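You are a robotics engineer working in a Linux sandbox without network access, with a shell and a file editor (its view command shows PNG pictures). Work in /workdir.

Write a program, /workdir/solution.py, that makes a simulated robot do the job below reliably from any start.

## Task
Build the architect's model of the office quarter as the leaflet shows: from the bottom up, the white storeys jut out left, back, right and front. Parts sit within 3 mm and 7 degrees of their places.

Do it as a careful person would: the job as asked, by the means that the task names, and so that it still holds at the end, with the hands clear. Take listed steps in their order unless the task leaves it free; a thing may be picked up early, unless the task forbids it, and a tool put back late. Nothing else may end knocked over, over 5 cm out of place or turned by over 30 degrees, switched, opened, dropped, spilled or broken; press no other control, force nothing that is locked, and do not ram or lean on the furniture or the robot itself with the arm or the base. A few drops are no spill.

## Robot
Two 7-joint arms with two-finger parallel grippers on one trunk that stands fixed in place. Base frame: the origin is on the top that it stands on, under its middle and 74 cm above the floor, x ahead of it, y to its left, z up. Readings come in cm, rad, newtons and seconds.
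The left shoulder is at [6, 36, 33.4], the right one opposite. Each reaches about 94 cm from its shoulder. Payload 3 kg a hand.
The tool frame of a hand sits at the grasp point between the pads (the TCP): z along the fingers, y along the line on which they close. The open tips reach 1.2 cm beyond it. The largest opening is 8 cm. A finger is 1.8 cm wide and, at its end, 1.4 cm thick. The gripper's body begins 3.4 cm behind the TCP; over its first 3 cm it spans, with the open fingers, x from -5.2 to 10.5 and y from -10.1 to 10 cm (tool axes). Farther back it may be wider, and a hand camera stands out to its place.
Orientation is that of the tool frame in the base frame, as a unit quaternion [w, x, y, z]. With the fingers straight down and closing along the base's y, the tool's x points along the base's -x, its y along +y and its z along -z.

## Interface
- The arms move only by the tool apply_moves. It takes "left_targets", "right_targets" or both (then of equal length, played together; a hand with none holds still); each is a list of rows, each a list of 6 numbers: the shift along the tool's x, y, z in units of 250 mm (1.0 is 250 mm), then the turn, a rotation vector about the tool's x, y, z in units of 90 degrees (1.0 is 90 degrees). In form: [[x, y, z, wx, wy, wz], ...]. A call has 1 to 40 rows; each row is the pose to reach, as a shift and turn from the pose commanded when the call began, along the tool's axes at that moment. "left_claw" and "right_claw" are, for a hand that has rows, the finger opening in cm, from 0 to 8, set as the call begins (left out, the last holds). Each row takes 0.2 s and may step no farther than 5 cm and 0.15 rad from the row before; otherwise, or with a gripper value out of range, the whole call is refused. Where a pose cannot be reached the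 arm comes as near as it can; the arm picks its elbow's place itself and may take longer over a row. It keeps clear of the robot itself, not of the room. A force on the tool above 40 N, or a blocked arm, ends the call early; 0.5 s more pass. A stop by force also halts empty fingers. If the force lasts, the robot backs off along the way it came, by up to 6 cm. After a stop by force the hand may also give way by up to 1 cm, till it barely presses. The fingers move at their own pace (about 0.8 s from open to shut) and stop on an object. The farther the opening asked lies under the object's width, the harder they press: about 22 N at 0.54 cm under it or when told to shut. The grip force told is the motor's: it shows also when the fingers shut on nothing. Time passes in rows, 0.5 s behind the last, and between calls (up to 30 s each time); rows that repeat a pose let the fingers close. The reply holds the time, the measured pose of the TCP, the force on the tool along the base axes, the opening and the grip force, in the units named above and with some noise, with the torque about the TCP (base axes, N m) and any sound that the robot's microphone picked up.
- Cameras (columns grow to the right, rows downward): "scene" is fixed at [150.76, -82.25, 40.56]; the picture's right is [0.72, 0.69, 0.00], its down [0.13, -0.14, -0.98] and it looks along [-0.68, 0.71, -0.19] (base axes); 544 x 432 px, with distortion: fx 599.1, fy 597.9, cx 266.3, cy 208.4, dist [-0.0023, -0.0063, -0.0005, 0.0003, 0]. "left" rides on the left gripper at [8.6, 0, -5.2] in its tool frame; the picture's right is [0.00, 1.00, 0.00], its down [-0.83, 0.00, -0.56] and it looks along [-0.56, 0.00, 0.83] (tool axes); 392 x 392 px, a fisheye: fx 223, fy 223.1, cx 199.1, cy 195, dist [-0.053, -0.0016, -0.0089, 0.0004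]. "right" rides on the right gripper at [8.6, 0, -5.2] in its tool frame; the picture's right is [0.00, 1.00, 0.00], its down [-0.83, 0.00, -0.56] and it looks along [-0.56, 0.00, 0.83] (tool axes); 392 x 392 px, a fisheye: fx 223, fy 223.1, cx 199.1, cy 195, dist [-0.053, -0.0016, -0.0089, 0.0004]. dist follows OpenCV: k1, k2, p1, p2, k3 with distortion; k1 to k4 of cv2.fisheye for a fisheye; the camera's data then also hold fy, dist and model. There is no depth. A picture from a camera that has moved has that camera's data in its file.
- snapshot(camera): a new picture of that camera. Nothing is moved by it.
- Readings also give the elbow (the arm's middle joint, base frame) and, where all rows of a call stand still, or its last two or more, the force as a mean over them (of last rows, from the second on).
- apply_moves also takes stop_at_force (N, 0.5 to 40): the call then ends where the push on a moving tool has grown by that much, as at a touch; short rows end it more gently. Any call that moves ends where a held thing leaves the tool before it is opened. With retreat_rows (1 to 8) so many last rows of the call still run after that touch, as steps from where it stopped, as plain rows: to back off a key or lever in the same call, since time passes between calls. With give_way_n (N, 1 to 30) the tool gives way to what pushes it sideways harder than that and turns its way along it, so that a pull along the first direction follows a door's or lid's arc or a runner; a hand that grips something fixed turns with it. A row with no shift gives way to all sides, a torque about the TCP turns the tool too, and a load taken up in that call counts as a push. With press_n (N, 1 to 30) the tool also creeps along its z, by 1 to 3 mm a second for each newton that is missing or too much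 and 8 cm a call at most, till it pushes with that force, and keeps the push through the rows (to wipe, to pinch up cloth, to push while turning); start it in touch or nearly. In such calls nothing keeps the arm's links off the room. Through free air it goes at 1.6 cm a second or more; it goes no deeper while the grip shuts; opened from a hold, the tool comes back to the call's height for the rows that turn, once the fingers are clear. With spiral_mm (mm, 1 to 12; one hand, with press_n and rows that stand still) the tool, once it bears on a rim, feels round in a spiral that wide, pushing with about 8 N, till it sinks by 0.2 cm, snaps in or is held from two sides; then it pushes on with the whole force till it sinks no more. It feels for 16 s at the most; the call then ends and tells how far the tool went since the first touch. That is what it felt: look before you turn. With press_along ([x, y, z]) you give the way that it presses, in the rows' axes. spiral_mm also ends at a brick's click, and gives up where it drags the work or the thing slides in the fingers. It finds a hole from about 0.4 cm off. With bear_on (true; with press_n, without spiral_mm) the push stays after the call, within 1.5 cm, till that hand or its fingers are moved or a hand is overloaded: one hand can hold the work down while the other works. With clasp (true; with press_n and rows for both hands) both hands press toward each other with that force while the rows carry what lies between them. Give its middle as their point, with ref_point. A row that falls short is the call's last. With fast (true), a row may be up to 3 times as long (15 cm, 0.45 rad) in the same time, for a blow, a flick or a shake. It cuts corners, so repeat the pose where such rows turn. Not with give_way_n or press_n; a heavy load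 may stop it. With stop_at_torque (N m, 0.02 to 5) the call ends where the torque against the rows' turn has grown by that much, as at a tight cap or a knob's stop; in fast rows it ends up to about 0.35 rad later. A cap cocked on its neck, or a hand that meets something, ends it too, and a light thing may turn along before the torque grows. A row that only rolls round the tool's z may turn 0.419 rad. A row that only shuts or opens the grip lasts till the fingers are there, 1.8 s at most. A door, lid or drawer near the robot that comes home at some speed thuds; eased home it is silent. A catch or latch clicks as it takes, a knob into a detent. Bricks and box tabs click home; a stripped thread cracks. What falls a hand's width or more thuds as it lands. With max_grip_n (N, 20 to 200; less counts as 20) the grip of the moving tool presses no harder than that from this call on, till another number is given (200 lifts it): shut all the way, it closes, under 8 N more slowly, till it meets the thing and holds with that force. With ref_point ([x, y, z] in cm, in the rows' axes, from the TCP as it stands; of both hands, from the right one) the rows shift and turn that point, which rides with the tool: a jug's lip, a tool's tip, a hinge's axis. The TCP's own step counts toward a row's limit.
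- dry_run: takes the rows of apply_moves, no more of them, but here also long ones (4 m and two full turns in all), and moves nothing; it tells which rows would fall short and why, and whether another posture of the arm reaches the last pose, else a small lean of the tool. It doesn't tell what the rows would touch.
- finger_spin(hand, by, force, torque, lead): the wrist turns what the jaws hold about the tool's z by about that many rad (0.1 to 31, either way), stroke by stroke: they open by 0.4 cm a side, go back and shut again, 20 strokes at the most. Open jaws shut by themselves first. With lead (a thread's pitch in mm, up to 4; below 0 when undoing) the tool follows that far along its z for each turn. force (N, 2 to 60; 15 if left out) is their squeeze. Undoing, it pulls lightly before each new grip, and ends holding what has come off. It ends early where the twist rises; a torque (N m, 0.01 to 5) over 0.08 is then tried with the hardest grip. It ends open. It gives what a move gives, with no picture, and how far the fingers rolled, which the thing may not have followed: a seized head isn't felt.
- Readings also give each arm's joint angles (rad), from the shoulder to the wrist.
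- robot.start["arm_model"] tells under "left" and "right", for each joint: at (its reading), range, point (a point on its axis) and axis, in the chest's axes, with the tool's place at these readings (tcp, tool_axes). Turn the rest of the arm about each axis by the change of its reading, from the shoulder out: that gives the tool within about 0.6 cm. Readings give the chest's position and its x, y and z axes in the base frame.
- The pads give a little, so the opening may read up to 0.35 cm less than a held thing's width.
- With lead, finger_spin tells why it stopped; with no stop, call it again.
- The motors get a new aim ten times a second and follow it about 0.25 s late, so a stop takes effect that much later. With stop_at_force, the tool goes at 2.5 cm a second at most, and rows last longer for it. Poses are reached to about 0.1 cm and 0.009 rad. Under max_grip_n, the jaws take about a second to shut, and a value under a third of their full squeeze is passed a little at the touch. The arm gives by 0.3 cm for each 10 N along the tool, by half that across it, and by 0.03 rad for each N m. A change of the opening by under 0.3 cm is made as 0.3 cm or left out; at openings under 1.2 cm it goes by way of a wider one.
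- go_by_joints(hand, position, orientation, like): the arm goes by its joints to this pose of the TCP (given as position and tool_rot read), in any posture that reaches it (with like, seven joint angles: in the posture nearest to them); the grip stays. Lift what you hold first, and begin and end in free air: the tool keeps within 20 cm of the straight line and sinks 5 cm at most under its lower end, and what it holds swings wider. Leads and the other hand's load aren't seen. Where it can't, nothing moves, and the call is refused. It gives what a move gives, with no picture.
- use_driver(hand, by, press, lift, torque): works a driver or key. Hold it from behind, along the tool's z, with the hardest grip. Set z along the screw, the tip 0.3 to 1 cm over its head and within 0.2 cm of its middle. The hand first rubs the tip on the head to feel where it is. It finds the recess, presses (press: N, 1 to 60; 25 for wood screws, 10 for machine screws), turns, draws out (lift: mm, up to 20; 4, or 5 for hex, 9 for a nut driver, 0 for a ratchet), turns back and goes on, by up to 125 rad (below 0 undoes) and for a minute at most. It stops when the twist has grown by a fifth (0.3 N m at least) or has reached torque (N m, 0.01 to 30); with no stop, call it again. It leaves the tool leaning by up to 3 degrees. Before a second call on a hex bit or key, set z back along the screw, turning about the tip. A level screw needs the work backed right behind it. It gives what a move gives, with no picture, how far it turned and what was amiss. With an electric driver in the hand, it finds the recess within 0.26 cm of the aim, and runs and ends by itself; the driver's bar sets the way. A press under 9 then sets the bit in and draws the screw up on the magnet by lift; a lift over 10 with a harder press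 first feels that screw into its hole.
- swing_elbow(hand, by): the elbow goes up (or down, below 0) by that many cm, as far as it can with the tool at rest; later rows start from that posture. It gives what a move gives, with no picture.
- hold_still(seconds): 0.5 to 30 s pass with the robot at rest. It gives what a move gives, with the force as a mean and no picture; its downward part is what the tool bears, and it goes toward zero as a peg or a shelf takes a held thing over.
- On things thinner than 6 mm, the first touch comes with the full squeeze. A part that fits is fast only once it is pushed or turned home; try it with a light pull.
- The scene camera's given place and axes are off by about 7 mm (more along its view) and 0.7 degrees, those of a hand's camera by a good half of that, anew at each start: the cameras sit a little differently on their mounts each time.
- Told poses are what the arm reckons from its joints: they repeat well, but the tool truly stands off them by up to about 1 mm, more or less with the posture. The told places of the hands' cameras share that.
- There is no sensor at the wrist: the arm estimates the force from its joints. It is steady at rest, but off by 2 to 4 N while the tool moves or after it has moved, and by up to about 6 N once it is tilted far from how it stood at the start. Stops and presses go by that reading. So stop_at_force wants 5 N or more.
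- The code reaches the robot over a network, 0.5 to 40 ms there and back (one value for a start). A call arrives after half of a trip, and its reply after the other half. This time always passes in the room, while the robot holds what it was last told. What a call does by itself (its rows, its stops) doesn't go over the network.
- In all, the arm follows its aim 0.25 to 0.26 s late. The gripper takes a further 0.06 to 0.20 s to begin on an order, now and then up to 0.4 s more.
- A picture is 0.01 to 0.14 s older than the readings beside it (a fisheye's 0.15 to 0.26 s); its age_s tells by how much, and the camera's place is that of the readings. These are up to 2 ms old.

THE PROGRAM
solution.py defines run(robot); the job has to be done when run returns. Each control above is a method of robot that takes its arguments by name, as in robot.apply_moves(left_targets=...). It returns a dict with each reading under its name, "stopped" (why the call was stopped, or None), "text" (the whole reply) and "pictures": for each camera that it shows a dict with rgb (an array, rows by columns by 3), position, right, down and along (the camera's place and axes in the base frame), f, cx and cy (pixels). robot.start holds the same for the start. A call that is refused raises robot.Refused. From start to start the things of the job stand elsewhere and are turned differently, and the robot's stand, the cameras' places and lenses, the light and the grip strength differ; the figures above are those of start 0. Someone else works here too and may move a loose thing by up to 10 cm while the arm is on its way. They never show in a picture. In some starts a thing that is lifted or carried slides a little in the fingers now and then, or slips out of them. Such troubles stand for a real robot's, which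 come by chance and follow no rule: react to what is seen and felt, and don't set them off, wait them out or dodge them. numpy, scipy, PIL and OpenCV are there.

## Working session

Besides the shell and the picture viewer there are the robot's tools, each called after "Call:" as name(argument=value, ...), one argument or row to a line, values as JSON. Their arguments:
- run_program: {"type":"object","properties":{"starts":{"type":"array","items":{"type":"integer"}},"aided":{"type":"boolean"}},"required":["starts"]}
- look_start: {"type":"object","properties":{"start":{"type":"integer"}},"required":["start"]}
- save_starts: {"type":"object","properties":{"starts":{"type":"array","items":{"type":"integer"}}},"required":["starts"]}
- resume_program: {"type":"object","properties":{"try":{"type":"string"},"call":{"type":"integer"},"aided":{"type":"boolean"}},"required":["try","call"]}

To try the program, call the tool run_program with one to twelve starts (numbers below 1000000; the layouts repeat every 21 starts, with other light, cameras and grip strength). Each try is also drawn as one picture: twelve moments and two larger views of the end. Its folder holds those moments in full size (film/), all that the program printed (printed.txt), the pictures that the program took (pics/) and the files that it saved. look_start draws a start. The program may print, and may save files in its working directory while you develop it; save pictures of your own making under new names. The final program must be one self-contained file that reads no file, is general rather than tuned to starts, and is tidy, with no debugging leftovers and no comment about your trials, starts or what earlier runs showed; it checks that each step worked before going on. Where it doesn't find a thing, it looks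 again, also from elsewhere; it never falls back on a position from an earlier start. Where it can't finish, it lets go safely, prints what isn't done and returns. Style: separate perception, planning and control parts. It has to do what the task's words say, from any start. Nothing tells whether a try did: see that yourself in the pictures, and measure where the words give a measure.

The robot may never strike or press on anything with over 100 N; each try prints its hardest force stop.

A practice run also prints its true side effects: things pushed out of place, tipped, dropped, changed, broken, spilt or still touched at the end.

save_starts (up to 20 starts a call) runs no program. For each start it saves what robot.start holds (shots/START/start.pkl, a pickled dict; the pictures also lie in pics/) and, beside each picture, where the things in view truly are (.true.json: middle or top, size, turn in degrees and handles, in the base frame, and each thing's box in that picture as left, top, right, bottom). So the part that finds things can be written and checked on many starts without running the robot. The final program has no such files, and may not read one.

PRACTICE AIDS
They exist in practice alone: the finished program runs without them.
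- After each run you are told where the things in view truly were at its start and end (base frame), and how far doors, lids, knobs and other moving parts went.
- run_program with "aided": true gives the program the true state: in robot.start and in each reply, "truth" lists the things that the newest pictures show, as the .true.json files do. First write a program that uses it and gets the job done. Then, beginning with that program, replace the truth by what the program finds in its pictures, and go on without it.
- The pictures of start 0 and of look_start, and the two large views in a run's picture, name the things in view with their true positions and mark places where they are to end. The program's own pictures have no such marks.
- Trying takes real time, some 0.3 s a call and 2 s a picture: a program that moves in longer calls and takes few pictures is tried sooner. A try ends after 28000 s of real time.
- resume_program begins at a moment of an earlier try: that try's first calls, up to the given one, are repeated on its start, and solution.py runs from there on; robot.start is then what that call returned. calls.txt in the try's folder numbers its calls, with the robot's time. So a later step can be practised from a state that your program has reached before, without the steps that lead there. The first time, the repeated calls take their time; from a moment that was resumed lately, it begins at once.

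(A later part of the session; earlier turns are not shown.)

```bash
cd /workdir && wc -l src/* && cat src/6_*.py
```

```text
   194 src/1_geometry.py
   411 src/2_kit.py
   868 src/3_perception.py
   678 src/4_planning.py
   154 src/5_control.py
   627 src/6_job.py
  2932 total
# ======================================================================================
# The job
# ======================================================================================

WORK_MIDDLE = (52.0, 10.0)
OVERVIEW_HEIGHT = 42.0
PLACE_TOLERANCE, CROWN_TOLERANCE, TURN_TOLERANCE = 0.3, 0.21, 7.0
TRIES_PER_STEP, SEARCHES_PER_STEP = 12, 3
SEAT_OFFSETS = [(0, 0)] * 4 + [(radius * np.cos(angle), radius * np.sin(angle))
                               for radius, count in ((0.2, 6), (0.4, 8))
                               for angle in np.arange(count) * 2 * np.pi / count]


class Scout:
    """Takes the hands about and keeps the picture of the world up to date."""

    def __init__(self, robot):
        self.driver, self.world = Driver(robot), World()
        self.arms = self.driver.arms
        self.planner = Planner(self.world, self.arms)

    def go(self, arm, goal, opening=None, alone=True):
        """Takes a hand to a tool pose; if it works alone, the other arm is parked first."""
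        if alone:
            self.park(self.planner.other(arm))
        widest = None if opening is None else max(opening, arm.opening)
        tools = None if arm.sag > 0.8 and not arm.load else self.planner.route(arm, goal, widest)
        if tools is None:
            self.park(arm)
            tools = self.planner.route(arm, goal, widest)
        if tools is None:
            raise NoWay(f"the {arm.side} hand has no clear way")
        self.driver.travel(arm, tools, opening)

    def park(self, arm):
        if not arm.is_parked:
            tools = self.planner.route(arm, arm.parking)
            if tools is None:
                self.unwind(arm)
                tools = self.planner.route(arm, arm.parking)
            if tools is None:
                raise NoWay(f"the {arm.side} hand has no clear way back")
            self.driver.travel(arm, tools)
        if arm.sag > 0.3:
            self.driver.raise_elbow(arm)

    def unwind(self, arm):
        """Rises into free air and takes up the usual posture there."""
        tools = self.planner.way_up(arm)
        if tools is not None:
            self.driver.travel(arm, tools)
            self.driver.raise_elbow(arm)

    def look(self, target, offset, arms=None, yaw=None):
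        """A list with a view of a target from an offset, or from higher up; empty if no arm gets there."""
        arms = arms or [arm for arm in self.arms if arm.load is None]
        for rise in (0, 4, 9, 15):
            for arm, tool in self.planner.viewpoints(arms, target + offset + rise * EZ, target, yaw)[:2]:
                with contextlib.suppress(NoWay):
                    self.go(arm, tool, 8.0)
                    return [self.driver.picture(arm)]
        return []

    def look_around(self, target, distance, height, count=4, start=45):
        return [view for rotation in yaws(360 / count, start, start + 359)
                for view in self.look(target, rotation @ (distance, 0, height))]

    def find_layout(self):
        for arm in self.arms:
            rise = max(0, arm.parking[2, 3] + 2 - arm.tool[2, 3])
            self.driver.travel(arm, leg(arm.tool, raised(arm.tool, rise)), 8.0)
        for shift in ((0, 0), (-8, 0), (0, -14), (0, 14)):
            middle = np.add(WORK_MIDDLE, shift)
            views = [view for arm in self.arms
                     for view in self.look(np.array([middle[0] + 5, middle[1] + 10 * arm.outward, 0]),
                                           (-9, 0, OVERVIEW_HEIGHT), [arm], 0)]
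            if views and self.world.find_layout(views, middle):
                return views
        raise Trouble("the plinth, the board and the leaflet were not found")

    def survey_views(self, arm, shift=0.0):
        """Pictures of the arm's side of the board, from close above."""
        rows = enumerate((-32, -16, 0, 16, 32))
        spots = [(x + shift, y, BOARD_TOP) for row, x in rows for y in (11, -3, -16)[::(-1) ** row]]
        spots = transform(self.world.board.frame, spots)
        ours = [spot for spot in spots if (spot[1] > self.world.board.centre[1] - 8) == (arm.outward > 0)]
        ours.sort(key=lambda spot: round(arm.outward * (spot[1] - self.world.board.centre[1]) / 16))
        return [view for spot in ours for view in self.look(spot, (-4.5, 0, 22), [arm], 0)]

    def board_space(self, top=5.0):
        return transform(self.world.board.frame, block_of_points((0, 0), (48, 26), top))

    def survey(self):
        """Finds the layout, learns how the cameras sit and finds the parts."""
        overviews, close, views = self.find_layout(), [], []
        for arm in self.arms[::-1]:
            for yaw in (80, 0, -90, -170):
                yaw *= arm.outward
                close += self.look(self.world.plinth.centre, turn(EZ, yaw) @ (-8, 0, 22), [arm], yaw)
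            views += self.survey_views(arm)
        self.world.calibrate(overviews + close)
        self.world.track_layout(overviews + views)
        self.search(views + close, self.board_space())

    def missing(self):
        return self.world.missing([arm.load.thing for arm in self.arms if arm.load])

    def search(self, views, points):
        """Looks for the missing parts at the points; where a find is not beyond doubt, it looks again from near by."""
        world, search = self.world, Search(self.world, views, points)
        for shape, count in self.missing().items():
            found = search.find(shape, count)
            sure = [result for result in found if beyond_doubt(shape, result)][:count]
            world.loose += [Thing(shape, result.frame, result.score) for result in sure]
            self.look_closer(shape, [result.frame for result in found if not beyond_doubt(shape, result)],
                             count - len(sure))

    def look_closer(self, shape, frames, count):
        """Looks from near by at some poses where a part may be, and takes in the best finds, up to a count."""
        world, unlikely = self.world, []
        for frame in frames[:count + 3]:
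            centre = transform(frame, shape.anchor)
            if count == 0 or world.leaflet.body.distances(centre[None])[0] < 1.0:
                continue
            views, solids = self.look_around(centre, 10, 13, 3), world.solids()
            best = world.credit(shape, best_of([settle(shape, frame, views, solids),
                                                examine(shape, centre, views, solids)]))
            if best.score > LIKELY:
                world.loose.append(Thing(shape, best.frame, best.score))
                count -= 1
            elif best.score > DOUBTFUL:
                unlikely.append(best)
        for result in sorted(unlikely, key=lambda result: -result.score):
            if count and plausibility(shape, result.frame, world.solids()) > 0.5:
                world.loose.append(Thing(shape, result.frame, result.score))
                count -= 1

    def look_again(self, spot):
        """Brings up to date what is known about the surroundings of a spot."""
        target = np.array([*spot[:2], BOARD_TOP])
        self.review(self.look_around(target, 9, 21), block_of_points(target, 16, 6))

    def look_everywhere(self, attempt):
        views = [view for arm in self.arms for view in self.survey_views(arm, (7, -7, 0)[attempt % 3])]
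        self.review(views, self.board_space(5.0 + 5 * (attempt > 0)))

    def review(self, views, points):
        world = self.world
        over_plinth = [view for view in views if np.linalg.norm((view.eye - world.plinth.centre)[:2]) < 20]
        if over_plinth and not world.track_plinth(over_plinth):
            self.refind_plinth()
        world.track_loose(views)
        self.search(views, points)
        if over_plinth and self.missing():
            self.search_plinth(views, points)

    def search_plinth(self, views, points):
        """Looks for missing parts on the plinth, where they stand out less, and at the next seats."""
        world = self.world
        points = points[world.plinth.body.distances(points * (1, 1, 0), 2.0) < 2.0]
        if len(points):
            self.search(views, points)
        for shape in self.missing():
            seats = [world.aim(index)
                     for index in world.open_steps() if STEPS[index].shape is shape and index not in world.seated]
            self.look_closer(shape, seats[:1], 1)

    def refind_plinth(self):
        if not self.world.find_plinth(self.look_around(self.world.plinth.centre, 10, 34, 3)):
            raise Trouble("the plinth is not where it was")


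class Handler(Scout):
    """Picks parts up, passes them from hand to hand and sets them down."""

    @contextlib.contextmanager
    def trying(self, stance):
        """Makes the planner shy of a stance in which something goes wrong."""
        try:
            yield
        except Trouble as trouble:
            if not isinstance(trouble, Moved):
                self.planner.note_failure(stance)
            raise

    def withdraw(self, arm):
        self.driver.travel(arm, leg(arm.commanded, backed(arm.commanded, STAND_OFF), stride=2.0))

    def take(self, thing, stance, check):
        """Brings a hand from its stand-off to a part and closes it. The check refits the part on the way."""
        arm, grasp, name, views = stance.arm, stance.grasp, thing.shape.name, []
        for distance in (3.0, 0.0) if thing.shape.is_peg else (0.0,):
            views.append(self.driver.picture(arm))
            check(thing, stance, views)
            goal = thing.frame @ grasp.hold
            self.driver.glide(arm, backed(goal, (goal[:3, 3] - arm.tool[:3, 3]) @ goal[:3, 2]))
            self.driver.feel(arm, backed(goal, distance), 0.5)
            if np.linalg.norm(backed(goal, distance)[:3, 3] - arm.tool[:3, 3]) > 0.3:
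                self.withdraw(arm)
                raise Missed(f"the hand met something on its way to the {name}", thing.centre)
        offset = transform(inverse(goal), arm.tool[:3, 3]) * (1, 0, 1)
        if not self.driver.close_on(arm, grasp.width):
            self.driver.release(arm, stance.opening)
            self.withdraw(arm)
            raise Missed(f"the fingers did not close on the {name}", thing.centre)
        grasp = Grasp(thing.shape, grasp.hold @ pose(offset), grasp.width)
        return Load(thing, grasp, grasp)

    def check_room(self, obstacles, thing, stance):
        tool = thing.frame @ stance.grasp.hold
        if min(obstacles.gap(hand_body(stance.opening), backed(tool, distance)) for distance in (0, 1, 2, 4)) < -0.3:
            raise Trouble(f"there is no room for the hand at the {thing.shape.name}")

    def check_lying(self, thing, stance, views):
        gone = self.world.track_loose(views, thing)
        if gone:
            raise Moved(f"the {gone[0].shape.name} is not where it was", gone[0].centre)
        marked = turned_by_marks(thing.shape, thing.frame, views, self.world.solids(thing))
        if not np.allclose(marked, thing.frame):
            thing.move_to(marked)
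            raise Moved(f"the {thing.shape.name} lies the other way round")
        self.check_room(self.planner.obstacles([thing]), thing, stance)

    def check_offered(self, thing, stance, views):
        giver = self.planner.other(stance.arm)
        hand = giver.load.grasp.hand.placed(giver.tool)
        result = fit(thing.shape, thing.frame, views, hand.solids, belief(0.15, 2), expected=giver.load_frame)
        if result.score > DOUBTFUL:
            thing.move_to(result.frame)
        self.check_room(hand, thing, stance)

    def pick(self, thing, stance):
        arm = stance.arm
        thing.move_to(stance.frame)
        self.go(arm, backed(stance.frame @ stance.grasp.hold, STAND_OFF), stance.opening)
        try:
            arm.load = self.take(thing, stance, self.check_lying)
        except Missed:
            self.world.forget(thing)
            raise
        self.world.loose.remove(thing)
        self.driver.travel(arm, leg(arm.commanded, raised(arm.commanded, 3.5), stride=1.2))

    def measure_load(self, arm, view, height_known=False):
        """Refits how the load sits in the fingers."""
        as_taken = arm.tool @ inverse(arm.load.first_grasp.hold)
        result = measure_held(arm.load.thing.shape, arm.load_frame, view, self.world.solids(), as_taken, height_known)
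        arm.hold_at(result.frame if result.score > DOUBTFUL / 2 else arm.load_frame)

    def hand_over(self, give, take):
        giver, taker, thing = give.arm, take.arm, give.arm.load.thing
        self.go(giver, give.frame @ giver.load.grasp.hold)
        self.measure_load(giver, self.driver.picture(giver))
        giver.hold_at(thing.frame @ inverse(give.frame) @ take.frame)
        giver.load = giver.load._replace(first_grasp=giver.load.grasp)
        self.go(taker, backed(thing.frame @ take.grasp.hold, STAND_OFF), take.opening, alone=False)
        taker.load = self.take(thing, take, self.check_offered)
        self.driver.release(giver, give.opening)
        self.withdraw(giver)

    def leave_loose(self, arm, opening):
        thing = arm.load.thing
        thing.move_to(arm.load_frame)
        thing.moves += 1
        self.driver.relieve(arm)
        self.driver.release(arm, opening)
        self.world.loose.append(thing)
        self.withdraw(arm)

    def put_down(self, stance):
        """Leaves the load at a free spot."""
        arm, thing = stance.arm, stance.arm.load.thing
        self.go(arm, raised(stance.frame, 3) @ arm.load.grasp.hold)
        self.measure_load(arm, self.driver.picture(arm))
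        self.driver.glide(arm, raised(stance.frame, 2.5) @ arm.load.grasp.hold)
        self.driver.feel(arm, raised(stance.frame, -0.3) @ arm.load.grasp.hold, 0.3)
        self.leave_loose(arm, stance.opening)
        if self.world.track_loose([self.driver.picture(arm)], thing):
            raise Moved(f"the {thing.shape.name} did not stay where it was put", thing.centre)

    def empty_hands(self):
        """Sets down whatever a hand holds; where no free spot can be reached, it is lowered where it is."""
        for arm in self.arms:
            if arm.load:
                thing = arm.load.thing
                plan = (self.planner.plan_set_down(thing, arm.holding)
                        or self.planner.plan_set_down(thing, arm.holding, least=-0.6))
                if plan:
                    with self.trying(plan.drop):
                        self.put_down(plan.drop)
                    continue
                self.driver.feel(arm, raised(arm.tool, -arm.load_frame[2, 3]), 0.5)
                self.leave_loose(arm, arm.opening + 1.0)
                raise Trouble(f"the {thing.shape.name} had to be left where it was", thing.centre)

    def recover(self, trouble):
        """Empties the hands and looks where things went wrong."""
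        spots = [trouble.spot]
        for _ in range(4):
< truncated lines 307-327 >
... load to a tool pose close by, and stays off anything that it touches sooner than thought."""
        tools = self.planner.route(arm, goal)
        if tools is None:
            raise NoWay(f"the {arm.side} hand has no clear way down")
        if self.driver.play(arm, tools + [goal] * 2, stop_at_force=TOUCH_FORCE):
            self.driver.relieve(arm, HOVER)

    def sight_seat(self, arm, index, height_known):
        """Measures the load, the plinth and the carrier in one picture. False if the plinth has been moved."""
        world, view = self.world, self.driver.picture(arm)
        self.measure_load(arm, view, height_known)
        hiding = arm.load.thing.body.solids
        if not world.track_plinth([view], hiding):
            self.park(arm)
            self.refind_plinth()
            return False
        if STEPS[index].carrier is not None:
            carrier = world.seated[STEPS[index].carrier]
            result = world.track(carrier, [view], hiding, 0.1)
            if result.score <= DOUBTFUL:
                result = best_of([result, world.track(carrier, [view], hiding, 0.2)])
            if result.score > DOUBTFUL and self.in_place(STEPS[index].carrier, result.frame, 1.5):
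                carrier.move_to(result.frame)
            elif result.score < DOUBTFUL / 2 and result.seen > 25:
                raise Trouble(f"the {carrier.shape.name} is not seen at its place", carrier.centre)
        return True

    def lower(self, arm, index, goal, feeling_round):
        """Lowers the load to a touch, and presses it on where it may slide home. Returns how high it stays."""
        step = STEPS[index]

        def height():
            return arm.load_frame[2, 3] - self.world.aim(index)[2, 3]

        self.driver.feel(arm, goal, 0.15)
        if step.shape.is_peg and -0.22 < height() - step.depth < 0.8:
            arm.hold_at(raised(arm.load_frame, step.depth - height()))
        if feeling_round and height() > 0.4 * step.depth:
            self.driver.feel_round(arm, TOUCH_FORCE)
        if step.shape is not SPIRE and 0.15 < height() < step.depth - 0.3 * step.shape.is_peg:
            self.driver.feel(arm, raised(arm.tool, -height() - 0.7), 0.1, PRESS_FORCE)
        if step.shape.is_peg and 0 < height() < 0.45 * step.depth:
            arm.hold_at(raised(arm.load_frame, -height()))
        return height()

    def off_aim(self, arm, index):
        """The shift from the load's anchor to where that belongs."""
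        anchor = STEPS[index].shape.anchor
        return transform(self.world.aim(index), anchor) - transform(arm.load_frame, anchor)

    def sight_tree(self, arm):
        """A picture of a held tree in its hole, in which the plinth has been refitted."""
        view = self.driver.picture(arm)
        self.world.track_plinth([view], TREE.body.placed(arm.load_frame).solids)
        return view

    def measure_crown(self, arm, index, view):
        """Refits a held tree that is known to stand on the bottom of its hole."""
        arm.hold_at(raised(arm.load_frame, self.off_aim(arm, index)[2]))
        self.measure_load(arm, view, height_known=True)

    def is_home(self, arm, index):
        """Whether a load that went down all the way is on its seat, and did not just slide in the fingers.

        For a tree a picture has to bear that out, if it shows the trunk.
        """
        if STEPS[index].shape is not TREE:
            off = self.off_aim(arm, index)
            return np.linalg.norm(off[:2]) < 0.6 and off[2] < 0.5
        view = self.sight_tree(arm)
        trunk = self.world.aim(index)[:3, 3] + np.outer(TREE_DEPTH + np.array([0.3, 0.6, 0.9]), EZ)
        if view.sees(trunk, self.world.solids()).sum() >= 2:
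            self.measure_load(arm, view)
            if np.linalg.norm(self.off_aim(arm, index)) > 0.48 or degrees_between(arm.load_frame[:3, 2], EZ) > 16:
                return False
        elif self.off_aim(arm, index)[2] > 0.8:
            return False
        self.measure_crown(arm, index, view)
        return True

    def set_upright(self, arm, index):
        """Turns the held tree about its hole till it stands straight, and lets it settle between loose fingers."""
        for _ in range(2):
            if 0.04 < np.linalg.norm(self.off_aim(arm, index)[:2]) < 0.7:
                self.driver.glide(arm, self.world.righting(index, arm.load_frame) @ arm.tool, 0.2)
        self.driver.release(arm, arm.load.grasp.width + 0.25)

    def leave_seated(self, arm, index, opening):
        """Lets go without any push on the part, and checks that it sits right."""
        world, thing, aim = self.world, arm.load.thing, self.world.aim(index)
        frame = aim if thing.shape.is_peg else raised(arm.load_frame, aim[2, 3] - arm.load_frame[2, 3])
        self.driver.relieve(arm, 0.12 * thing.shape.is_peg)
        if thing.shape is TREE:
            self.set_upright(arm, index)
        self.driver.release(arm, opening)
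        thing.move_to(frame)
        world.seated[index] = thing
        self.withdraw(arm)
        view = self.driver.picture(arm)
        if not (world.track_plinth([view]) and self.refit(index, [view]) and self.in_place(index, thing.frame, 0.75)):
            self.inspect(index)

    def check_seated(self, thing, stance, views):
        self.world.track_plinth(views[-1:])
        result = self.world.track(thing, views)
        if result.score <= DOUBTFUL:
            raise Missed(f"the {thing.shape.name} is not seen at its place", thing.centre)
        thing.move_to(result.frame)
        self.check_room(self.planner.obstacles([thing]), thing, stance)

    def straighten(self, index):
        """Takes a tree that leans in its hole by the crown and sets it upright, without pulling it out."""
        world, stance = self.world, self.planner.plan_straightening(index)
        if stance is None:
            self.tries[index] = TRIES_PER_STEP
            raise Trouble("no hand gets at the leaning tree")
        arm, thing = stance.arm, world.seated[index]
        with self.trying(stance):
            thing.move_to(stance.frame)
            self.go(arm, backed(stance.frame @ stance.grasp.hold, STAND_OFF), stance.opening)
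            arm.load = self.take(thing, stance, self.check_seated)
            world.unseat(index)
            self.measure_crown(arm, index, self.sight_tree(arm))
            self.leave_seated(arm, index, stance.opening)

    def seat(self, index, stance):
        """Lowers the load onto its stud or into its hole and lets go, unless that has to be planned anew."""
        arm, step, world = stance.arm, STEPS[index], self.world
        variant, on_rim = inverse(world.aim(index)) @ stance.frame, False
        spirals = {TREE: (1, 2), SPIRE: ()}.get(step.shape, (2, 3))

        def tool_at(height, offset=(0, 0)):
            return shifted(world.aim(index), (*offset, height)) @ variant @ arm.load.grasp.hold

        self.go(arm, tool_at(step.depth + HIGH_HOVER))
        self.measure_load(arm, self.driver.picture(arm))
        self.come_down(arm, tool_at(step.depth + HOVER))
        for attempt, offset in enumerate(SEAT_OFFSETS[:None if step.shape.is_peg else 10]):
            if (attempt < 4 or step.shape.is_peg) and not self.sight_seat(arm, index, on_rim):
                return
            obstacles = self.planner.obstacles()
            openings = (approach(obstacles, tool_at(0), stance.grasp.width, least)[1] for least in (-0.05, -0.3))
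            opening = next(filter(None, openings), None)
            if opening is None:
                return
            above = max(step.depth + 0.3, arm.load_frame[2, 3] - world.aim(index)[2, 3] - 0.4)
            self.driver.feel(arm, tool_at(above, offset), 0.4)
            height = self.lower(arm, index, tool_at(-0.3, offset), attempt in spirals)
            if height < 0.25 and self.is_home(arm, index):
                self.leave_seated(arm, index, opening)
                return
            on_rim = step.shape.is_peg and abs(height - step.depth) < 0.05
            self.driver.relieve(arm, max(step.depth - height, 0) + 0.5)
            if height > step.depth + 0.5 and attempt > 0:
                break
        raise Trouble(f"the {step.name} would not go home", world.aim(index)[:3, 3])

    def refit(self, index, views):
        """Refits a seated part in the views. Tells whether they show it."""
        thing = self.world.seated[index]
        result = self.world.track(thing, views)
        if result.score > DOUBTFUL:
            thing.move_to(result.frame)
        return result.score > DOUBTFUL

    def in_place(self, index, frame, margin):
        """Whether a pose is at a step's place, within a share of the tolerance."""
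        distance, angle = self.world.misfit(index, frame)
        tolerance = CROWN_TOLERANCE if STEPS[index].shape is TREE else PLACE_TOLERANCE
        return distance < margin * tolerance and angle < margin * TURN_TOLERANCE

    def inspect(self, index, change=np.eye(4)):
        """Looks at the top part of a stack from several sides. If it is amiss, it counts as leaning or as loose again.

        The change is how the part above it has turned out to be moved.
        """
        world, thing = self.world, self.world.seated[index]
        views = self.look_around(thing.centre, 12, 11, 3)
        if not world.track_plinth(views):
            self.refind_plinth()
        world.leaning.discard(index)
        seen = self.refit(index, views)
        if len(views) < 2 or seen and self.in_place(index, thing.frame, 0.9):
            return
        if seen and thing.shape is TREE and self.in_place(index, thing.frame, 3):
            print(f"{STEPS[index].name}: it leans in its hole.")
            world.leaning.add(index)
            return
        solids = world.solids(thing)
        right = fit(thing.shape, world.place(index), views, solids, belief(0.08, 1.5))
        other = locate_near(thing.shape, [thing.frame, change @ thing.frame], views, solids)
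        least = DOUBTFUL / 2 if thing.shape is SPIRE else DOUBTFUL
        if self.in_place(index, right.frame, 1) and right.score > max(least, 0.9 * other.score):
            thing.move_to(right.frame)
            return
        print(f"{STEPS[index].name}: it does not sit right.")
        world.loose.append(world.unseat(index))
        if other.score > DOUBTFUL:
            change = other.frame @ inverse(thing.frame)
            thing.move_to(other.frame)
        if STEPS[index].carrier is not None:
            self.inspect(STEPS[index].carrier, change)
        if other.score <= DOUBTFUL:
            self.look_again(thing.centre)

    def carry_out(self, index, plan):
        with self.trying(plan.pick):
            self.pick(plan.thing, plan.pick)
        if not plan.seats:
            with self.trying(plan.drop):
                self.put_down(plan.drop)
            return
        for _ in range(4):
            with contextlib.suppress(NoWay), self.trying(plan.drop):
                if plan.meeting:
                    self.hand_over(*plan.meeting)
                self.seat(index, plan.drop)
            if not any(arm.load for arm in self.arms):
                return
            holder = next(arm for arm in self.arms if arm.load)
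            plan = self.planner.plan_seating(index, [plan.thing], held=holder.holding)
            if plan is None:
                break
        raise Trouble(f"the {STEPS[index].name} cannot be seated as it is held")

    def look_for(self, shape, attempt):
        """Looks anew at the known parts of a kind and, failing those, over the whole table."""
        known = [thing for thing in self.world.loose if thing.shape is shape]
        for thing in known:
            self.world.loose.remove(thing)
            self.look_again(thing.centre)
        if attempt or not known:
            self.look_everywhere(attempt)

    def check_model(self):
        """Looks at the whole model from all sides, and more closely at each stack whose top seems amiss."""
        world = self.world
        views = self.look_around(world.plinth.centre + 5 * EZ, 19, 20)
        if not world.track_plinth(views):
            self.refind_plinth()
        for index in world.stack_tops():
            thing = world.seated[index]
            seen = self.refit(index, best_views(views, thing.centre + EZ, [], 4) or views)
            if index in world.leaning or not (seen and self.in_place(index, thing.frame, 0.9)):
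                self.inspect(index)

    def next_step(self):
        """The first step that is not done, has its carrier and has not been given up; else None."""
        return next((index for index in self.world.open_steps()
                     if self.tries[index] < TRIES_PER_STEP and self.searches[index] <= SEARCHES_PER_STEP), None)

    def try_step(self, index):
        self.tries[index] += 1
        if index in self.world.leaning:
            self.straighten(index)
            return
        plan = self.planner.plan_step(index)
        if plan:
            self.carry_out(index, plan)
            return
        self.searches[index] += 1
        if self.searches[index] <= SEARCHES_PER_STEP:
            self.look_for(STEPS[index].shape, self.searches[index] - 1)

    def clear_surroundings(self):
        """Moves the parts away that could not be taken once the model stands next to them."""
        for thing in list(self.world.loose):
            try:
                plan = thing in self.world.loose and self.planner.plan_rescue(thing)
                if plan:
                    self.carry_out(None, plan)
            except Trouble as trouble:
                print(f"Moving the {thing.shape.name}: {trouble}.")
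                self.recover(trouble)

    def build(self):
        """Does the steps in their order. The model is checked after trouble near it, and at the end."""
        self.survey()
        self.clear_surroundings()
        checked, shaken = False, False
        while (index := self.next_step()) is not None or not checked:
            checked, shaken = shaken or index is None, False
            try:
                if checked:
                    self.check_model()
                else:
                    self.try_step(index)
            except Trouble as trouble:
                print(f"{'Checking' if checked else STEPS[index].name}: {trouble}.")
                self.recover(trouble)
                shaken = not checked and trouble.spot is not None and self.world.near_model(trouble.spot)

    def finish(self):
        """Leaves the hands empty and clear of the model."""
        self.recover(Trouble("the job ends"))
        for arm in self.arms:
            self.park(arm)


def run(robot):
    builder = Builder(robot)
    for phase in (builder.build, builder.finish):
        try:
            phase()
        except Trouble as trouble:
            print(f"Stopped: {trouble}.")
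    undone = [STEPS[index].name for index in builder.world.undone()]
    print("Not done: " + ", ".join(undone) + "." if undone else "The model is built.")
```

```bash
cd /workdir && cat runs/021_start1023/pics/551_right.json; echo; ls runs/021_start1023/pics/*.png | xargs -n1 basename | tr '\n' ' '; echo; cat dev/lr.py; cat dev/build.sh; cat dev/debug.py
```

```text
{"position": [51.44, 7.82, 24.17], "right": [-0.6178, -0.7172, -0.3225], "down": [-0.7757, 0.4886, 0.3995], "along": [-0.129, 0.497, -0.8581], "f": 223.0, "cx": 199.1, "cy": 195.0, "fy": 223.1, "dist": [-0.053, -0.0016, -0.0089, 0.0004], "model": "fisheye", "age_s": 0.211}
000_left.png 000_right.png 000_scene.png 006_left.png 010_right.png 013_right.png 015_right.png 018_right.png 020_right.png 024_right.png 027_right.png 029_right.png 031_right.png 034_right.png 036_right.png 042_left.png 044_left.png 047_left.png 049_left.png 053_left.png 055_left.png 058_left.png 060_left.png 062_left.png 065_left.png 067_left.png 069_left.png 072_left.png 075_left.png 077_left.png 081_right.png 085_left.png 087_left.png 090_left.png 092_left.png 099_left.png 101_left.png 108_left.png 111_left.png 113_left.png 115_left.png 117_left.png 120_left.png 123_left.png 130_left.png 133_left.png 139_left.png 143_left.png 151_left.png 153_left.png 159_left.png 162_left.png 168_left.png 170_left.png 177_left.png 179_left.png 186_left.png 188_left.png 193_left.png 197_left.png 204_left.png 207_left.png 213_left.png 215_left.png 218_left.png 225_left.png 227_left.png 230_left.png 235_left.png 240_right.png 243_right.png 249_right.png 251_right.png 256_right.png 260_right.png 266_right.png 270_left.png 272_left.png 276_right.png 278_right.png 281_right.png 286_right.png 292_right.png 295_left.png 298_left.png 305_left.png 307_right.png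 310_right.png 319_right.png 321_right.png 326_right.png 330_right.png 337_right.png 339_right.png 342_right.png 349_right.png 351_left.png 354_left.png 362_left.png 364_left.png 368_left.png 374_left.png 378_right.png 384_right.png 386_right.png 392_right.png 394_right.png 400_right.png 402_right.png 409_right.png 411_right.png 417_right.png 419_right.png 425_right.png 427_right.png 434_right.png 436_right.png 441_right.png 443_right.png 449_right.png 451_right.png 458_right.png 462_left.png 468_left.png 470_left.png 475_left.png 478_left.png 484_left.png 486_left.png 491_left.png 494_left.png 497_left.png 505_left.png 507_left.png 513_left.png 516_left.png 518_left.png 520_left.png 524_right.png 527_left.png 529_left.png 532_right.png 535_left.png 537_left.png 539_left.png 543_right.png 546_left.png 548_left.png 551_right.png 
from data import *
SH={s.name:s for s in KIT}
class R: pass
def arms_of(s=0):
    r=R(); r.start=pickle.load(open(f'/workdir/shots/{s}/start.pkl','rb')); return Driver(r).arms
class Run:
    def __init__(s,d,cal=-1):
        s.d=d if d[0]=='/' else '/workdir/runs/'+d; s.P=[pickle.load(open(f,'rb')) for f in sorted(glob.glob(s.d+'/v*.pkl'))]
        s.cams={'left':Camera(),'right':Camera()}
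        for p in s.P:
            s.cams[p['side']].correction=p['correction']; s.cams[p['side']].white=p['white']
            for k,(c,w) in p.get('cams',{}).items(): s.cams[k].correction,s.cams[k].white=c,w
    def view(s,n):
        p=s.P[n]; v=View(p['pic'],s.cams[p['side']],p['tool'],p['opening']); v.pic=p['pic']; v.truth=p['truth']; v.n=n; return v
    def world(s,n):
        w=s.P[n]['world']; W=World()
        W.board,W.leaflet,W.plinth=Thing(BOARD,w['board']),Thing(LEAFLET,w['leaflet']),Thing(PLINTH,w['plinth'])
        W.loose=[Thing(SH[a],f,sc) for a,f,sc in w['loose']]; W.seated={i:Thing(STEPS[i].shape,f) for i,f in w['seated'].items()}
        return W
    def planner(s,n):
        W=s.world(n); arms=arms_of()
        for a in arms:
            q=s.P[n]['arms'][a.side]; a.tool,a.joints,a.opening=q['tool'],q['joints'],q['opening']; a.camera=s.cams[a.side]
            if q["load"]: g=Grasp(SH[q["load"][0]],*q["load"][1:]); a.load=Load(Thing(SH[q["load"][0]],a.tool@inverse(q["load"][1])),g,g)
        return W,arms,Planner(W,arms)
    def show(s,ns,k=2,box=None,cols=3,wn=None):
        ims=[]
        for n in ns:
            W=s.world(wn if wn is not None else min(n+1,len(s.P)-1)); it=[(t.shape,t.frame) for t in W.loose+list(W.seated.values())+[W.plinth]]
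            for q in s.P[n]['arms'].values():
                if q['load']: it.append((SH[q['load'][0]],q['tool']@inverse(q['load'][1])))
            im=overlay(s.view(n),it,k,box); cv2.putText(im,str(n),(3,14),0,.5,(255,255,255)); ims.append(im)
        vis.sheet(ims,cols)
#!/bin/bash
# build.sh        -> dev/core.py + solution.py with debug hooks ; build.sh final -> clean solution.py
cd /workdir; cat src/[1-6]_*.py > dev/core.py
if [ "$1" = final ]; then cp dev/core.py solution.py; else cat dev/core.py dev/debug.py > solution.py; fi


# ---------------- DEBUG ----------------
import pickle, time, traceback, sys
np.set_printoptions(precision=2, suppress=True, linewidth=200)
DBG = dict(n=0, calls=0, truth=None, t0=time.time(), log=None, builder=None)
def log(*a):
    DBG['log'].write('[%d c%d p%d] ' % (time.time() - DBG['t0'], DBG['calls'], DBG['n']) + ' '.join(str(x) for x in a) + '\n'); DBG['log'].flush()
def fs(f):
    return '%s lean %.1f yaw %.1f' % (f[:3, 3], degrees_between(f[:3, 2], EZ), heading(f[:3, 0]))
def vs_truth(shape, frame):
    T = [t for t in DBG['truth'] or [] if shape.name in t['name']]
    if not T: return ''
    c = transform(frame, shape.centre); t = min(T, key=lambda t: np.linalg.norm(c - t['centre']))
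    d = c - t['centre']
    if np.linalg.norm(d) > 3: return 'truth far'
    per = 360 / (shape.symmetry or 1e9)
    return 'truth d %s tilt %s/%.1f dyaw %.1f' % (d, t['tilt'], degrees_between(frame[:3, 2], EZ), (heading(frame[:3, 0]) - t['yaw'] + per / 2) % per - per / 2)
class Spy:
    def __init__(s, r): s.r = r; s.start = r.start; s.Refused = r.Refused
    def __getattr__(s, k):
        def f(**kw):
            DBG['calls'] += 1
            if DBG['calls'] > 950 or time.time() - DBG['t0'] > 9000: raise RuntimeError('debug limit')
            rep = getattr(s.r, k)(**kw)
            if k == 'snapshot':
                DBG['truth'] = rep.get('truth'); DBG['pic'] = rep['pictures'][kw['camera']]
            else:
                DBG['reply'] = rep
                if rep.get('stopped'): log('   stopped:', rep['stopped'][:60], '..', rep['stopped'][-90:])
            return rep
        return f
def wrap(cls, name, after=None, before=None):
    old = getattr(cls, name) if cls else globals()[name]
    def new(*a, **k):
        if before: before(*a, **k)
        t = time.process_time(); r = old(*a, **k)
        if after: after(r, time.process_time() - t, *a, **k)
        return r
    if cls: setattr(cls, name, new)
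    else: globals()[name] = new
def world_state(w):
    return dict(board=w.board and w.board.frame, leaflet=w.leaflet and w.leaflet.frame, plinth=w.plinth and w.plinth.frame,
                loose=[(t.shape.name, t.frame, t.score) for t in w.loose], seated={i: t.frame for i, t in w.seated.items()})
def _pic(v, dt, drv, arm):
    b = DBG['builder']; v.number = DBG['n']
    pickle.dump(dict(pic=DBG['pic'], truth=DBG['truth'], side=arm.side, tool=arm.tool, opening=arm.opening, joints=arm.joints, correction=arm.camera.correction, white=arm.camera.white, cams={a.side: (a.camera.correction, a.camera.white) for a in b.arms},
                     world=world_state(b.world), caller=[f.name for f in traceback.extract_stack()[-12:-2] if f.name != 'new'], call=DBG['calls'],
                     arms={a.side: dict(tool=a.tool, joints=a.joints, opening=a.opening, load=a.load and (a.load.thing.shape.name, a.load.grasp.hold, a.load.grasp.width)) for a in b.arms}),
                open('v%03d.pkl' % DBG['n'], 'wb'))
    DBG['n'] += 1
wrap(Driver, 'picture', _pic)
wrap(None, 'scan', lambda r, dt, shape, *a: log('scan', shape.name, '%.2f' % r.score, fs(r.frame), '%.1fs' % dt))
wrap(World, 'calibrate', lambda r, dt, w, v: log('calibrated', fs(w.plinth.frame), [twist_between(np.eye(4), a.camera.correction) * (1, 1, 1, 57, 57, 57) for a in DBG['builder'].arms]))
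wrap(World, 'track_layout', lambda r, dt, w, v: log('layout', fs(w.board.frame), fs(w.leaflet.frame)))
wrap(Search, 'find', lambda r, dt, s, shape, n: log('find', shape.name, '%.1fs' % dt, *['\n      %.2f %s %s' % (x.score, fs(x.frame), vs_truth(shape, x.frame)) for x in r]))
wrap(Builder, 'look_closer', lambda r, dt, b, shape, f, n: f and n and log('look_closer', *['\n      %.2f %s %s' % (x.score, fs(x.frame), vs_truth(shape, x.frame)) for x in b.world.loose if x.shape is shape]))
def ss(s):
    t = s.frame @ s.grasp.hold
    return '%s c%.1f tcp %s lean %.0f yaw %.0f w%.1f o%s hold %s' % (s.arm.side, s.cost, t[:3, 3], degrees_between(t[:3, 2], -EZ), tool_yaw(t[:3, :3]), s.grasp.width, s.opening, s.grasp.hold[:3, 3])
def _plan(p, dt, *a, **k):
    if p is None: return log('PLAN none %.1fs' % dt)
    log('PLAN %s cost %.1f seats %s %.1fs\n      pick %s\n      drop %s' % (p.thing.shape.name, p.cost, p.seats, dt, ss(p.pick), ss(p.drop)), *['\n      meet ' + ss(s) for s in p.meeting or ()])
wrap(Planner, 'plan_step', _plan, lambda p, i: log('==== step', i, STEPS[i].name))
wrap(Planner, 'plan_set_down', _plan)
wrap(Planner, 'plan_rescue', lambda r, dt, p, t: (r or dt > 1.5) and log('RESCUE', t.shape.name, bool(r), '%.1fs' % dt))
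wrap(Planner, 'route', lambda r, dt, p, arm, goal, *a: (r is None or dt > 2) and log('route', arm.side, r and len(r), '%.1fs' % dt, goal[:3, 3]))
def _track(r, dt, w, thing, views, *a):
    log('  track', thing.shape.name, 'score %.2f (was %.2f) seen %.0f' % (r.score, thing.score, r.seen), 'moved', twist_between(thing.frame, r.frame, thing.shape.centre) * (1, 1, 1, 57, 57, 57), vs_truth(thing.shape, r.frame))
wrap(World, 'track', _track)
def _fit(r, dt, shape, *a, **k):
    if shape is PLINTH: DBG['plinth'] = r
wrap(None, 'fit', _fit)
wrap(World, 'track_plinth', lambda r, dt, w, *a: log('  plinth', r, '%.2f seen %.0f' % (DBG['plinth'].score, DBG['plinth'].seen), fs(w.plinth.frame)))
def _held(r, dt, shape, expected, view, *a):
    t = twist_between(expected, r.frame, shape.centre); R = view.tool[:3, :3]
    log('  held', shape.name, 'score %.2f' % r.score, 'moved(tool)', t[:3] @ R, t[3:] @ R * 57, vs_truth(shape, r.frame))
wrap(None, 'measure_held', _held)
wrap(Builder, 'check_offered', lambda r, dt, b, thing, st, views: log('  offered', twist_between(b.planner.other(st.arm).load_frame, thing.frame, thing.shape.centre) * (1, 1, 1, 57, 57, 57), vs_truth(thing.shape, thing.frame)))
wrap(Driver, 'close_on', lambda r, dt, d, arm, w: log('  closed', r, arm.opening, arm.squeeze))
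def _feel(r, dt, d, arm, goal, *a):
    rep = DBG['reply']
    log('  feel', r, 'left to go', goal[:3, 3] - arm.tool[:3, 3], 'F', np.array(rep[arm.side + '_ft_force']), arm.load and ('load ' + fs(arm.load_frame)) or '')
wrap(Driver, 'feel', _feel)
wrap(Builder, 'lower', lambda r, dt, b, arm, i, g, f: log('  lower %.2f' % r, 'spiral' * f))
wrap(Builder, 'is_home', lambda r, dt, b, arm, i: log('  stands_home', r, b.off_aim(arm, i), '%.1f' % degrees_between(arm.load_frame[:3, 2], EZ)))
wrap(Driver, 'relieve', lambda r, dt, d, arm, *a: log('  relieved', a, 'F %.1f' % arm.bearing))
wrap(Builder, 'unwind', before=lambda b, arm: log('UNWIND', arm.side, arm.tool[:3, 3], arm.joints))
wrap(Driver, 'raise_elbow', lambda r, dt, d, arm: log('  elbow', arm.side, arm.joints))
wrap(Builder, 'inspect', before=lambda b, i, *a: log('INSPECT', STEPS[i].name))
wrap(Builder, 'check_model', before=lambda b: log('==== check_model'))
wrap(Builder, 'straighten', before=lambda b, i: log('==== straighten', STEPS[i].name))
wrap(Planner, 'plan_straightening', lambda r, dt, p, i: log('  stance %.1fs' % dt, r and ss(r)))
wrap(Builder, 'measure_crown', lambda r, dt, b, arm, i, v: log('  crown off', -b.off_aim(arm, i)))
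wrap(Driver, 'release', before=lambda d, arm, o: arm.load and arm.load.thing.shape is TREE and log('  release crown at', transform(inverse(DBG['builder'].world.plinth.frame) @ arm.load_frame, TREE.anchor), 'F', np.array(DBG['reply'][arm.side + '_ft_force'])))
wrap(Builder, 'refit', lambda r, dt, b, i, v: log('  confirm', STEPS[i].name, r, np.array(b.world.misfit(i, b.world.seated[i].frame))))
wrap(None, 'locate_near', lambda r, dt, shape, *a: log('  located %.2f %.0fs' % (r.score, dt), fs(r.frame), vs_truth(shape, r.frame)))
wrap(Builder, 'recover', before=lambda b, t: log('TROUBLE', t, t.spot))
wrap(Builder, '__init__', lambda r, dt, b, robot: DBG.update(builder=b))
_run = run
def run(robot):
    DBG['log'] = open('log.txt', 'w'); DBG['t0'] = time.time()
    try:
        _run(Spy(robot))
    except Exception:
        log(traceback.format_exc()); print(traceback.format_exc()[-600:])
    log('end'); print('%.0f s, %d calls, %d pictures' % (time.time() - DBG['t0'], DBG['calls'], DBG['n']))
```

```bash
cd /workdir && cat dev/data.py && cat dev/vis.py | head -60 && grep -n "class View" -A75 src/3_perception.py
```

```text
import sys,glob,os,time,pickle,numpy as np
sys.path.insert(0,'/workdir/dev')
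from core import *
import vis
from base import qR
np.set_printoptions(precision=3,suppress=True,linewidth=170)
def mkview(f,cams,mode='tool'):
    d=vis.load(f); st=d['state']; p=d['pic']
    h=min(('left','right'),key=lambda h:abs(np.linalg.norm(p['position']-st[h+'_position'])-10.05))
    tool=pose(st[h+'_position'],qR(st[h+'_tool_rot']))
    v=View(p,cams[h],tool,st[h+'_opening']); v.name=os.path.basename(f)[:-4]; v.hand=h; v.truth=d.get('truth'); v.pic=p
    return v
def overlay(view,items,k=3,box=None,gain=1.2,solids=()):
    im=np.clip(vis.up(view.pic['rgb'],k)*gain,0,255).astype(np.uint8)
    for shape,frame in items:
        m=match_edges(shape,frame,view,solids,2)
        if m is None: continue
        for p,c,o,w in zip(view.project(m.points),m.clarity,m.offsets,m.weights):
            col=(0,255,0) if c>.3 and abs(o)<.7 else (255,255,0) if c>.3 else (255,0,0)
            cv2.circle(im,tuple(np.round(((p+.5)*k-.5)*4).astype(int)),5 if w>.4 else 2,col,-1,cv2.LINE_AA,2)
    if box is not None:
        c=view.project(np.array([box[0]]))[0]; r=box[1]
        x0,y0=(np.clip(c-r,0,392-2*r)*k).astype(int); im=im[y0:y0+2*r*k,x0:x0+2*r*k]
    return im
def survey(s,run='008'):
    cams={'left':Camera(),'right':Camera()}
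    D=f'/workdir/runs/{run}_start{s}/'
    V=[mkview(f,cams) for f in sorted(glob.glob(D+'*_cal*.pkl'))+sorted(glob.glob(D+'*_over.pkl'))+sorted(glob.glob(D+'*_grid*.pkl'))]
    T={}
    for v in V:
        for t in v.truth: T[(t['name'],tuple(t['centre']))]=t
    T=list(T.values())
    t=[t for t in T if t['name']=='site plinth'][0]
    P=pose(t['centre'][:2]+[.9],turn(EZ,t['yaw']))
    P=calibrate(P,V[:10]+[v for v in V if v.name[-5:] in('grid0','grid1')],[])
    return V,T,P,cams
def edge_report(shape,obs,minn=8):
    G={}
    for fr,v,sol in obs:
        m=match_edges(shape,fr,v,sol,3)
        if m is None: continue
        loc=transform(inverse(fr),m.points); g=m.gradients@fr[:3,:3]
        for p,gg,o,c,w in zip(loc,g,m.offsets,m.clarity,m.weights):
            if c<.3 or w<.25 or not len(shape.edge_points): continue
            d=np.linalg.norm(shape.edge_points-p,axis=1); i=d.argmin()
            if d[i]>1e-4: continue
            t=shape.edge_tangents[i]
            if abs(t).max()<.9999 or abs(unit(shape.edge_across[i,0])).max()<.9999: continue
            ax=np.argmax(abs(t)); key=('xyz'[ax],)+tuple(np.delete(p,ax).round(2))+(list(PAINTS)[shape.edge_paints[i,0]],)
            G.setdefault(key,[]).append(np.r_[np.delete(gg,ax),o])
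    for k,r in sorted(G.items()):
        r=np.array(r)
        if len(r)<minn: continue
        w=np.ones(len(r))
        for _ in range(5):
            x=np.linalg.solve((r[:,:2].T*w)@r[:,:2]+np.eye(2)*100,(r[:,:2].T*w)@r[:,2]); w=1/(1+((r[:,2]-r[:,:2]@x)/.4)**2)
        print('  along',k[0],'at',float(k[1]),float(k[2]),k[3],'n',len(r),'corr',x)
import numpy as np, pickle, cv2, glob, json
from PIL import Image
def load(p): return pickle.load(open(p,'rb'))
def project(pic,P):
    P=np.asarray(P,float); d=P-pic['position']
    x=d@pic['right']; y=d@pic['down']; z=d@pic['along']; k=pic['dist']
    if pic['model']=='fisheye':
        r=np.hypot(x,y)+1e-12; t=np.arctan2(r,z); t2=t*t
        td=t*(1+t2*(k[0]+t2*(k[1]+t2*(k[2]+t2*k[3]))))
        u,v=td*x/r,td*y/r
    else:
        a,b=x/z,y/z; r2=a*a+b*b; s=1+r2*(k[0]+r2*(k[1]+r2*k[4]))
        u=a*s+2*k[2]*a*b+k[3]*(r2+2*a*a); v=b*s+k[2]*(r2+2*b*b)+2*k[3]*a*b
    return np.stack([pic['cx']+pic['f']*u,pic['cy']+pic['fy']*v],-1)
def ray(pic,uv):
    uv=np.asarray(uv,float); a=(uv[...,0]-pic['cx'])/pic['f']; b=(uv[...,1]-pic['cy'])/pic['fy']; k=pic['dist']
    if pic['model']=='fisheye':
        td=np.hypot(a,b)+1e-12; t=td.copy()
        for _ in range(10):
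            t2=t*t; t=td/(1+t2*(k[0]+t2*(k[1]+t2*(k[2]+t2*k[3]))))
        x,y,z=np.sin(t)*a/td,np.sin(t)*b/td,np.cos(t)
    else:
        x,y,z=a,b,np.ones_like(a)
    d=x[...,None]*pic['right']+y[...,None]*pic['down']+z[...,None]*pic['along']
    return d/np.linalg.norm(d,axis=-1,keepdims=True)
def onz(pic,uv,z):
    d=ray(pic,uv); return pic['position']+d*((z-pic['position'][2])/d[...,2])[...,None]
def tri(obs):
    A=np.zeros((3,3));b=np.zeros(3)
    for pic,uv in obs:
        d=ray(pic,np.array([uv]))[0]; M=np.eye(3)-np.outer(d,d); A+=M;b+=M@pic['position']
    return np.linalg.solve(A,b)
def plane(pic,o,ex,ey,w,h,res):
    u,v=np.meshgrid(np.arange(int(w/res))*res,np.arange(int(h/res))*res)
    P=np.array(o)+u[...,None]*np.array(ex)+v[...,None]*np.array(ey)
    uv=project(pic,P).astype(np.float32)
    return cv2.remap(pic['rgb'],uv[...,0],uv[...,1],cv2.INTER_CUBIC)
def up(im,k): return cv2.resize(im,None,fx=k,fy=k,interpolation=cv2.INTER_CUBIC)
def sheet(ims,n,path='/tmp/a.png',gain=1.0):
    h=max(i.shape[0] for i in ims); w=max(i.shape[1] for i in ims)
    W=np.zeros((h*((len(ims)+n-1)//n),w*n,3),np.uint8)
    for k,i in enumerate(ims): W[(k//n)*h:(k//n)*h+i.shape[0],(k%n)*w:(k%n)*w+i.shape[1]]=np.clip(i*float(gain),0,255)
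    Image.fromarray(W).save(path)
60:class View:
61-    """One picture of a hand camera, with its lens and the hand's own outline."""
62-
63-    def __init__(self, picture, camera, tool, opening):
64-        self.camera, self.tool = camera, tool
65-        self.rgb = cv2.GaussianBlur(picture["rgb"].astype(np.float32), (0, 0), 0.6)
66-        self.raw_tones = colour_tones(cv2.GaussianBlur(self.rgb, (0, 0), 0.5))
67-        self.focal = np.array([picture["f"], picture["fy"]])
68-        self.middle = np.array([picture["cx"], picture["cy"]])
69-        self.distortion = np.asarray(picture["dist"], float)
70-        axes = Rotation.from_matrix(np.c_[picture["right"], picture["down"], picture["along"]]).as_matrix()
71-        self.told = pose(tool[:3, 3], axes @ CAMERA_MOUNT[:3, :3].T) @ CAMERA_MOUNT
72-        own = finger_solids(opening, 0.12) + [Solid.box((-2.6, -10.3, -10), (2.6, 10.3, -3.25))]
73-        self.blockers = [solid.placed(tool) for solid in own]
74-        self.paint_maps = {}
75-        if camera.white is None:
76-            pixels = self.raw_tones[40:250, 60:330].reshape(-1, 3)
77-            camera.white = np.median(pixels[pixels[:, 0] > np.percentile(pixels[:, 0], 80)], axis=0)
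78-
79-    @property
80-    def frame(self):
81-        return self.told @ self.camera.correction
82-
83-    @property
84-    def eye(self):
85-        return self.frame[:3, 3]
86-
87-    def project(self, points):
88-        frame = self.frame
89-        local = (points - frame[:3, 3]) @ frame[:3, :3]
90-        off_axis = np.hypot(local[..., 0], local[..., 1]) + 1e-9
91-        angle = np.arctan2(off_axis, local[..., 2]).clip(0, 1.3)
92-        square, k = angle * angle, self.distortion
93-        bent = angle * (1 + square * (k[0] + square * (k[1] + square * (k[2] + square * k[3]))))
94-        return self.middle + self.focal * local[..., :2] * (bent / off_axis)[..., None]
95-
96-    def covers(self, pixels, margin=4):
97-        size = np.array(self.rgb.shape[1::-1]) - 1
98-        inside = np.all((pixels > margin) & (pixels < size - margin), axis=-1)
99-        return inside & (np.linalg.norm((pixels - self.middle) / self.focal, axis=-1) < 0.96 - margin / self.focal[0])
100-
101-    def sees(self, points, solids=()):
102-        seen = self.covers(self.project(points))
103-        if seen.any():
104-            eye, middle = self.eye, points.mean(0)
105-            spread, ray = np.linalg.norm(points - middle, axis=1).max(), middle - eye
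106-            solids = [*self.blockers, *solids]
107-            offsets = np.array([solid.centre for solid in solids]) - eye
108-            aside = np.linalg.norm(offsets - np.clip(offsets @ ray / (ray @ ray), 0, 1)[:, None] * ray, axis=1)
109-            for solid, gap in zip(solids, aside):
110-                if gap < solid.radius + spread:
111-                    seen &= ~solid.hides(eye, points)
112-        return seen
113-
114-    @staticmethod
115-    def sample(image, pixels):
116-        pixels = pixels.astype(np.float32)
117-        return cv2.remap(image, pixels[..., 0], pixels[..., 1], cv2.INTER_LINEAR, borderMode=cv2.BORDER_REPLICATE)
118-
119-    def tones(self, pixels):
120-        return self.sample(self.raw_tones, pixels) - self.camera.white
121-
122-    def edge_field(self):
123-        """Edge clarity per pixel, and the cosine and sine of twice the edge normal's angle."""
124-        dx, dy = (cv2.Sobel(self.rgb, -1, *order, ksize=1) for order in ((1, 0), (0, 1)))
125-        xx, yy, xy = (dx * dx).sum(2), (dy * dy).sum(2), (dx * dy).sum(2)
126-        square = (xx + yy) / (0.03 * self.rgb.sum(2) + 5) ** 2
127-        return square / (square + 1), (xx - yy) / (xx + yy + 1e-6), 2 * xy / (xx + yy + 1e-6)
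128-
129-    @cached_property
130-    def edge_maps(self):
131-        """How clear an edge lies near each pixel, for each of several directions."""
132-        clarity, cosine, sine = self.edge_field()
133-        maps = [clarity * (cosine * np.cos(angle) + sine * np.sin(angle)).clip(0) ** 2
134-                for angle in np.arange(EDGE_DIRECTIONS, dtype=np.float32) * 2 * np.pi / EDGE_DIRECTIONS]
135-        return np.array([255 * cv2.GaussianBlur(cv2.dilate(m, np.ones((2, 2))), (0, 0), 1.0) for m in maps], np.uint8)
```

```bash
cd /workdir && python - <<'E'
import cv2,glob,numpy as np
fs=sorted(glob.glob('runs/021_start1023/pics/*.png'))[-12:]
ims=[]
for f in fs:
    im=cv2.imread(f); cv2.putText(im,f.split('/')[-1],(3,14),0,.5,(255,255,255)); ims.append(im)
cv2.imwrite('/tmp/a.png',np.vstack([np.hstack(ims[i:i+4]) for i in range(0,12,4)]))
E
```

```text
(no output)
```

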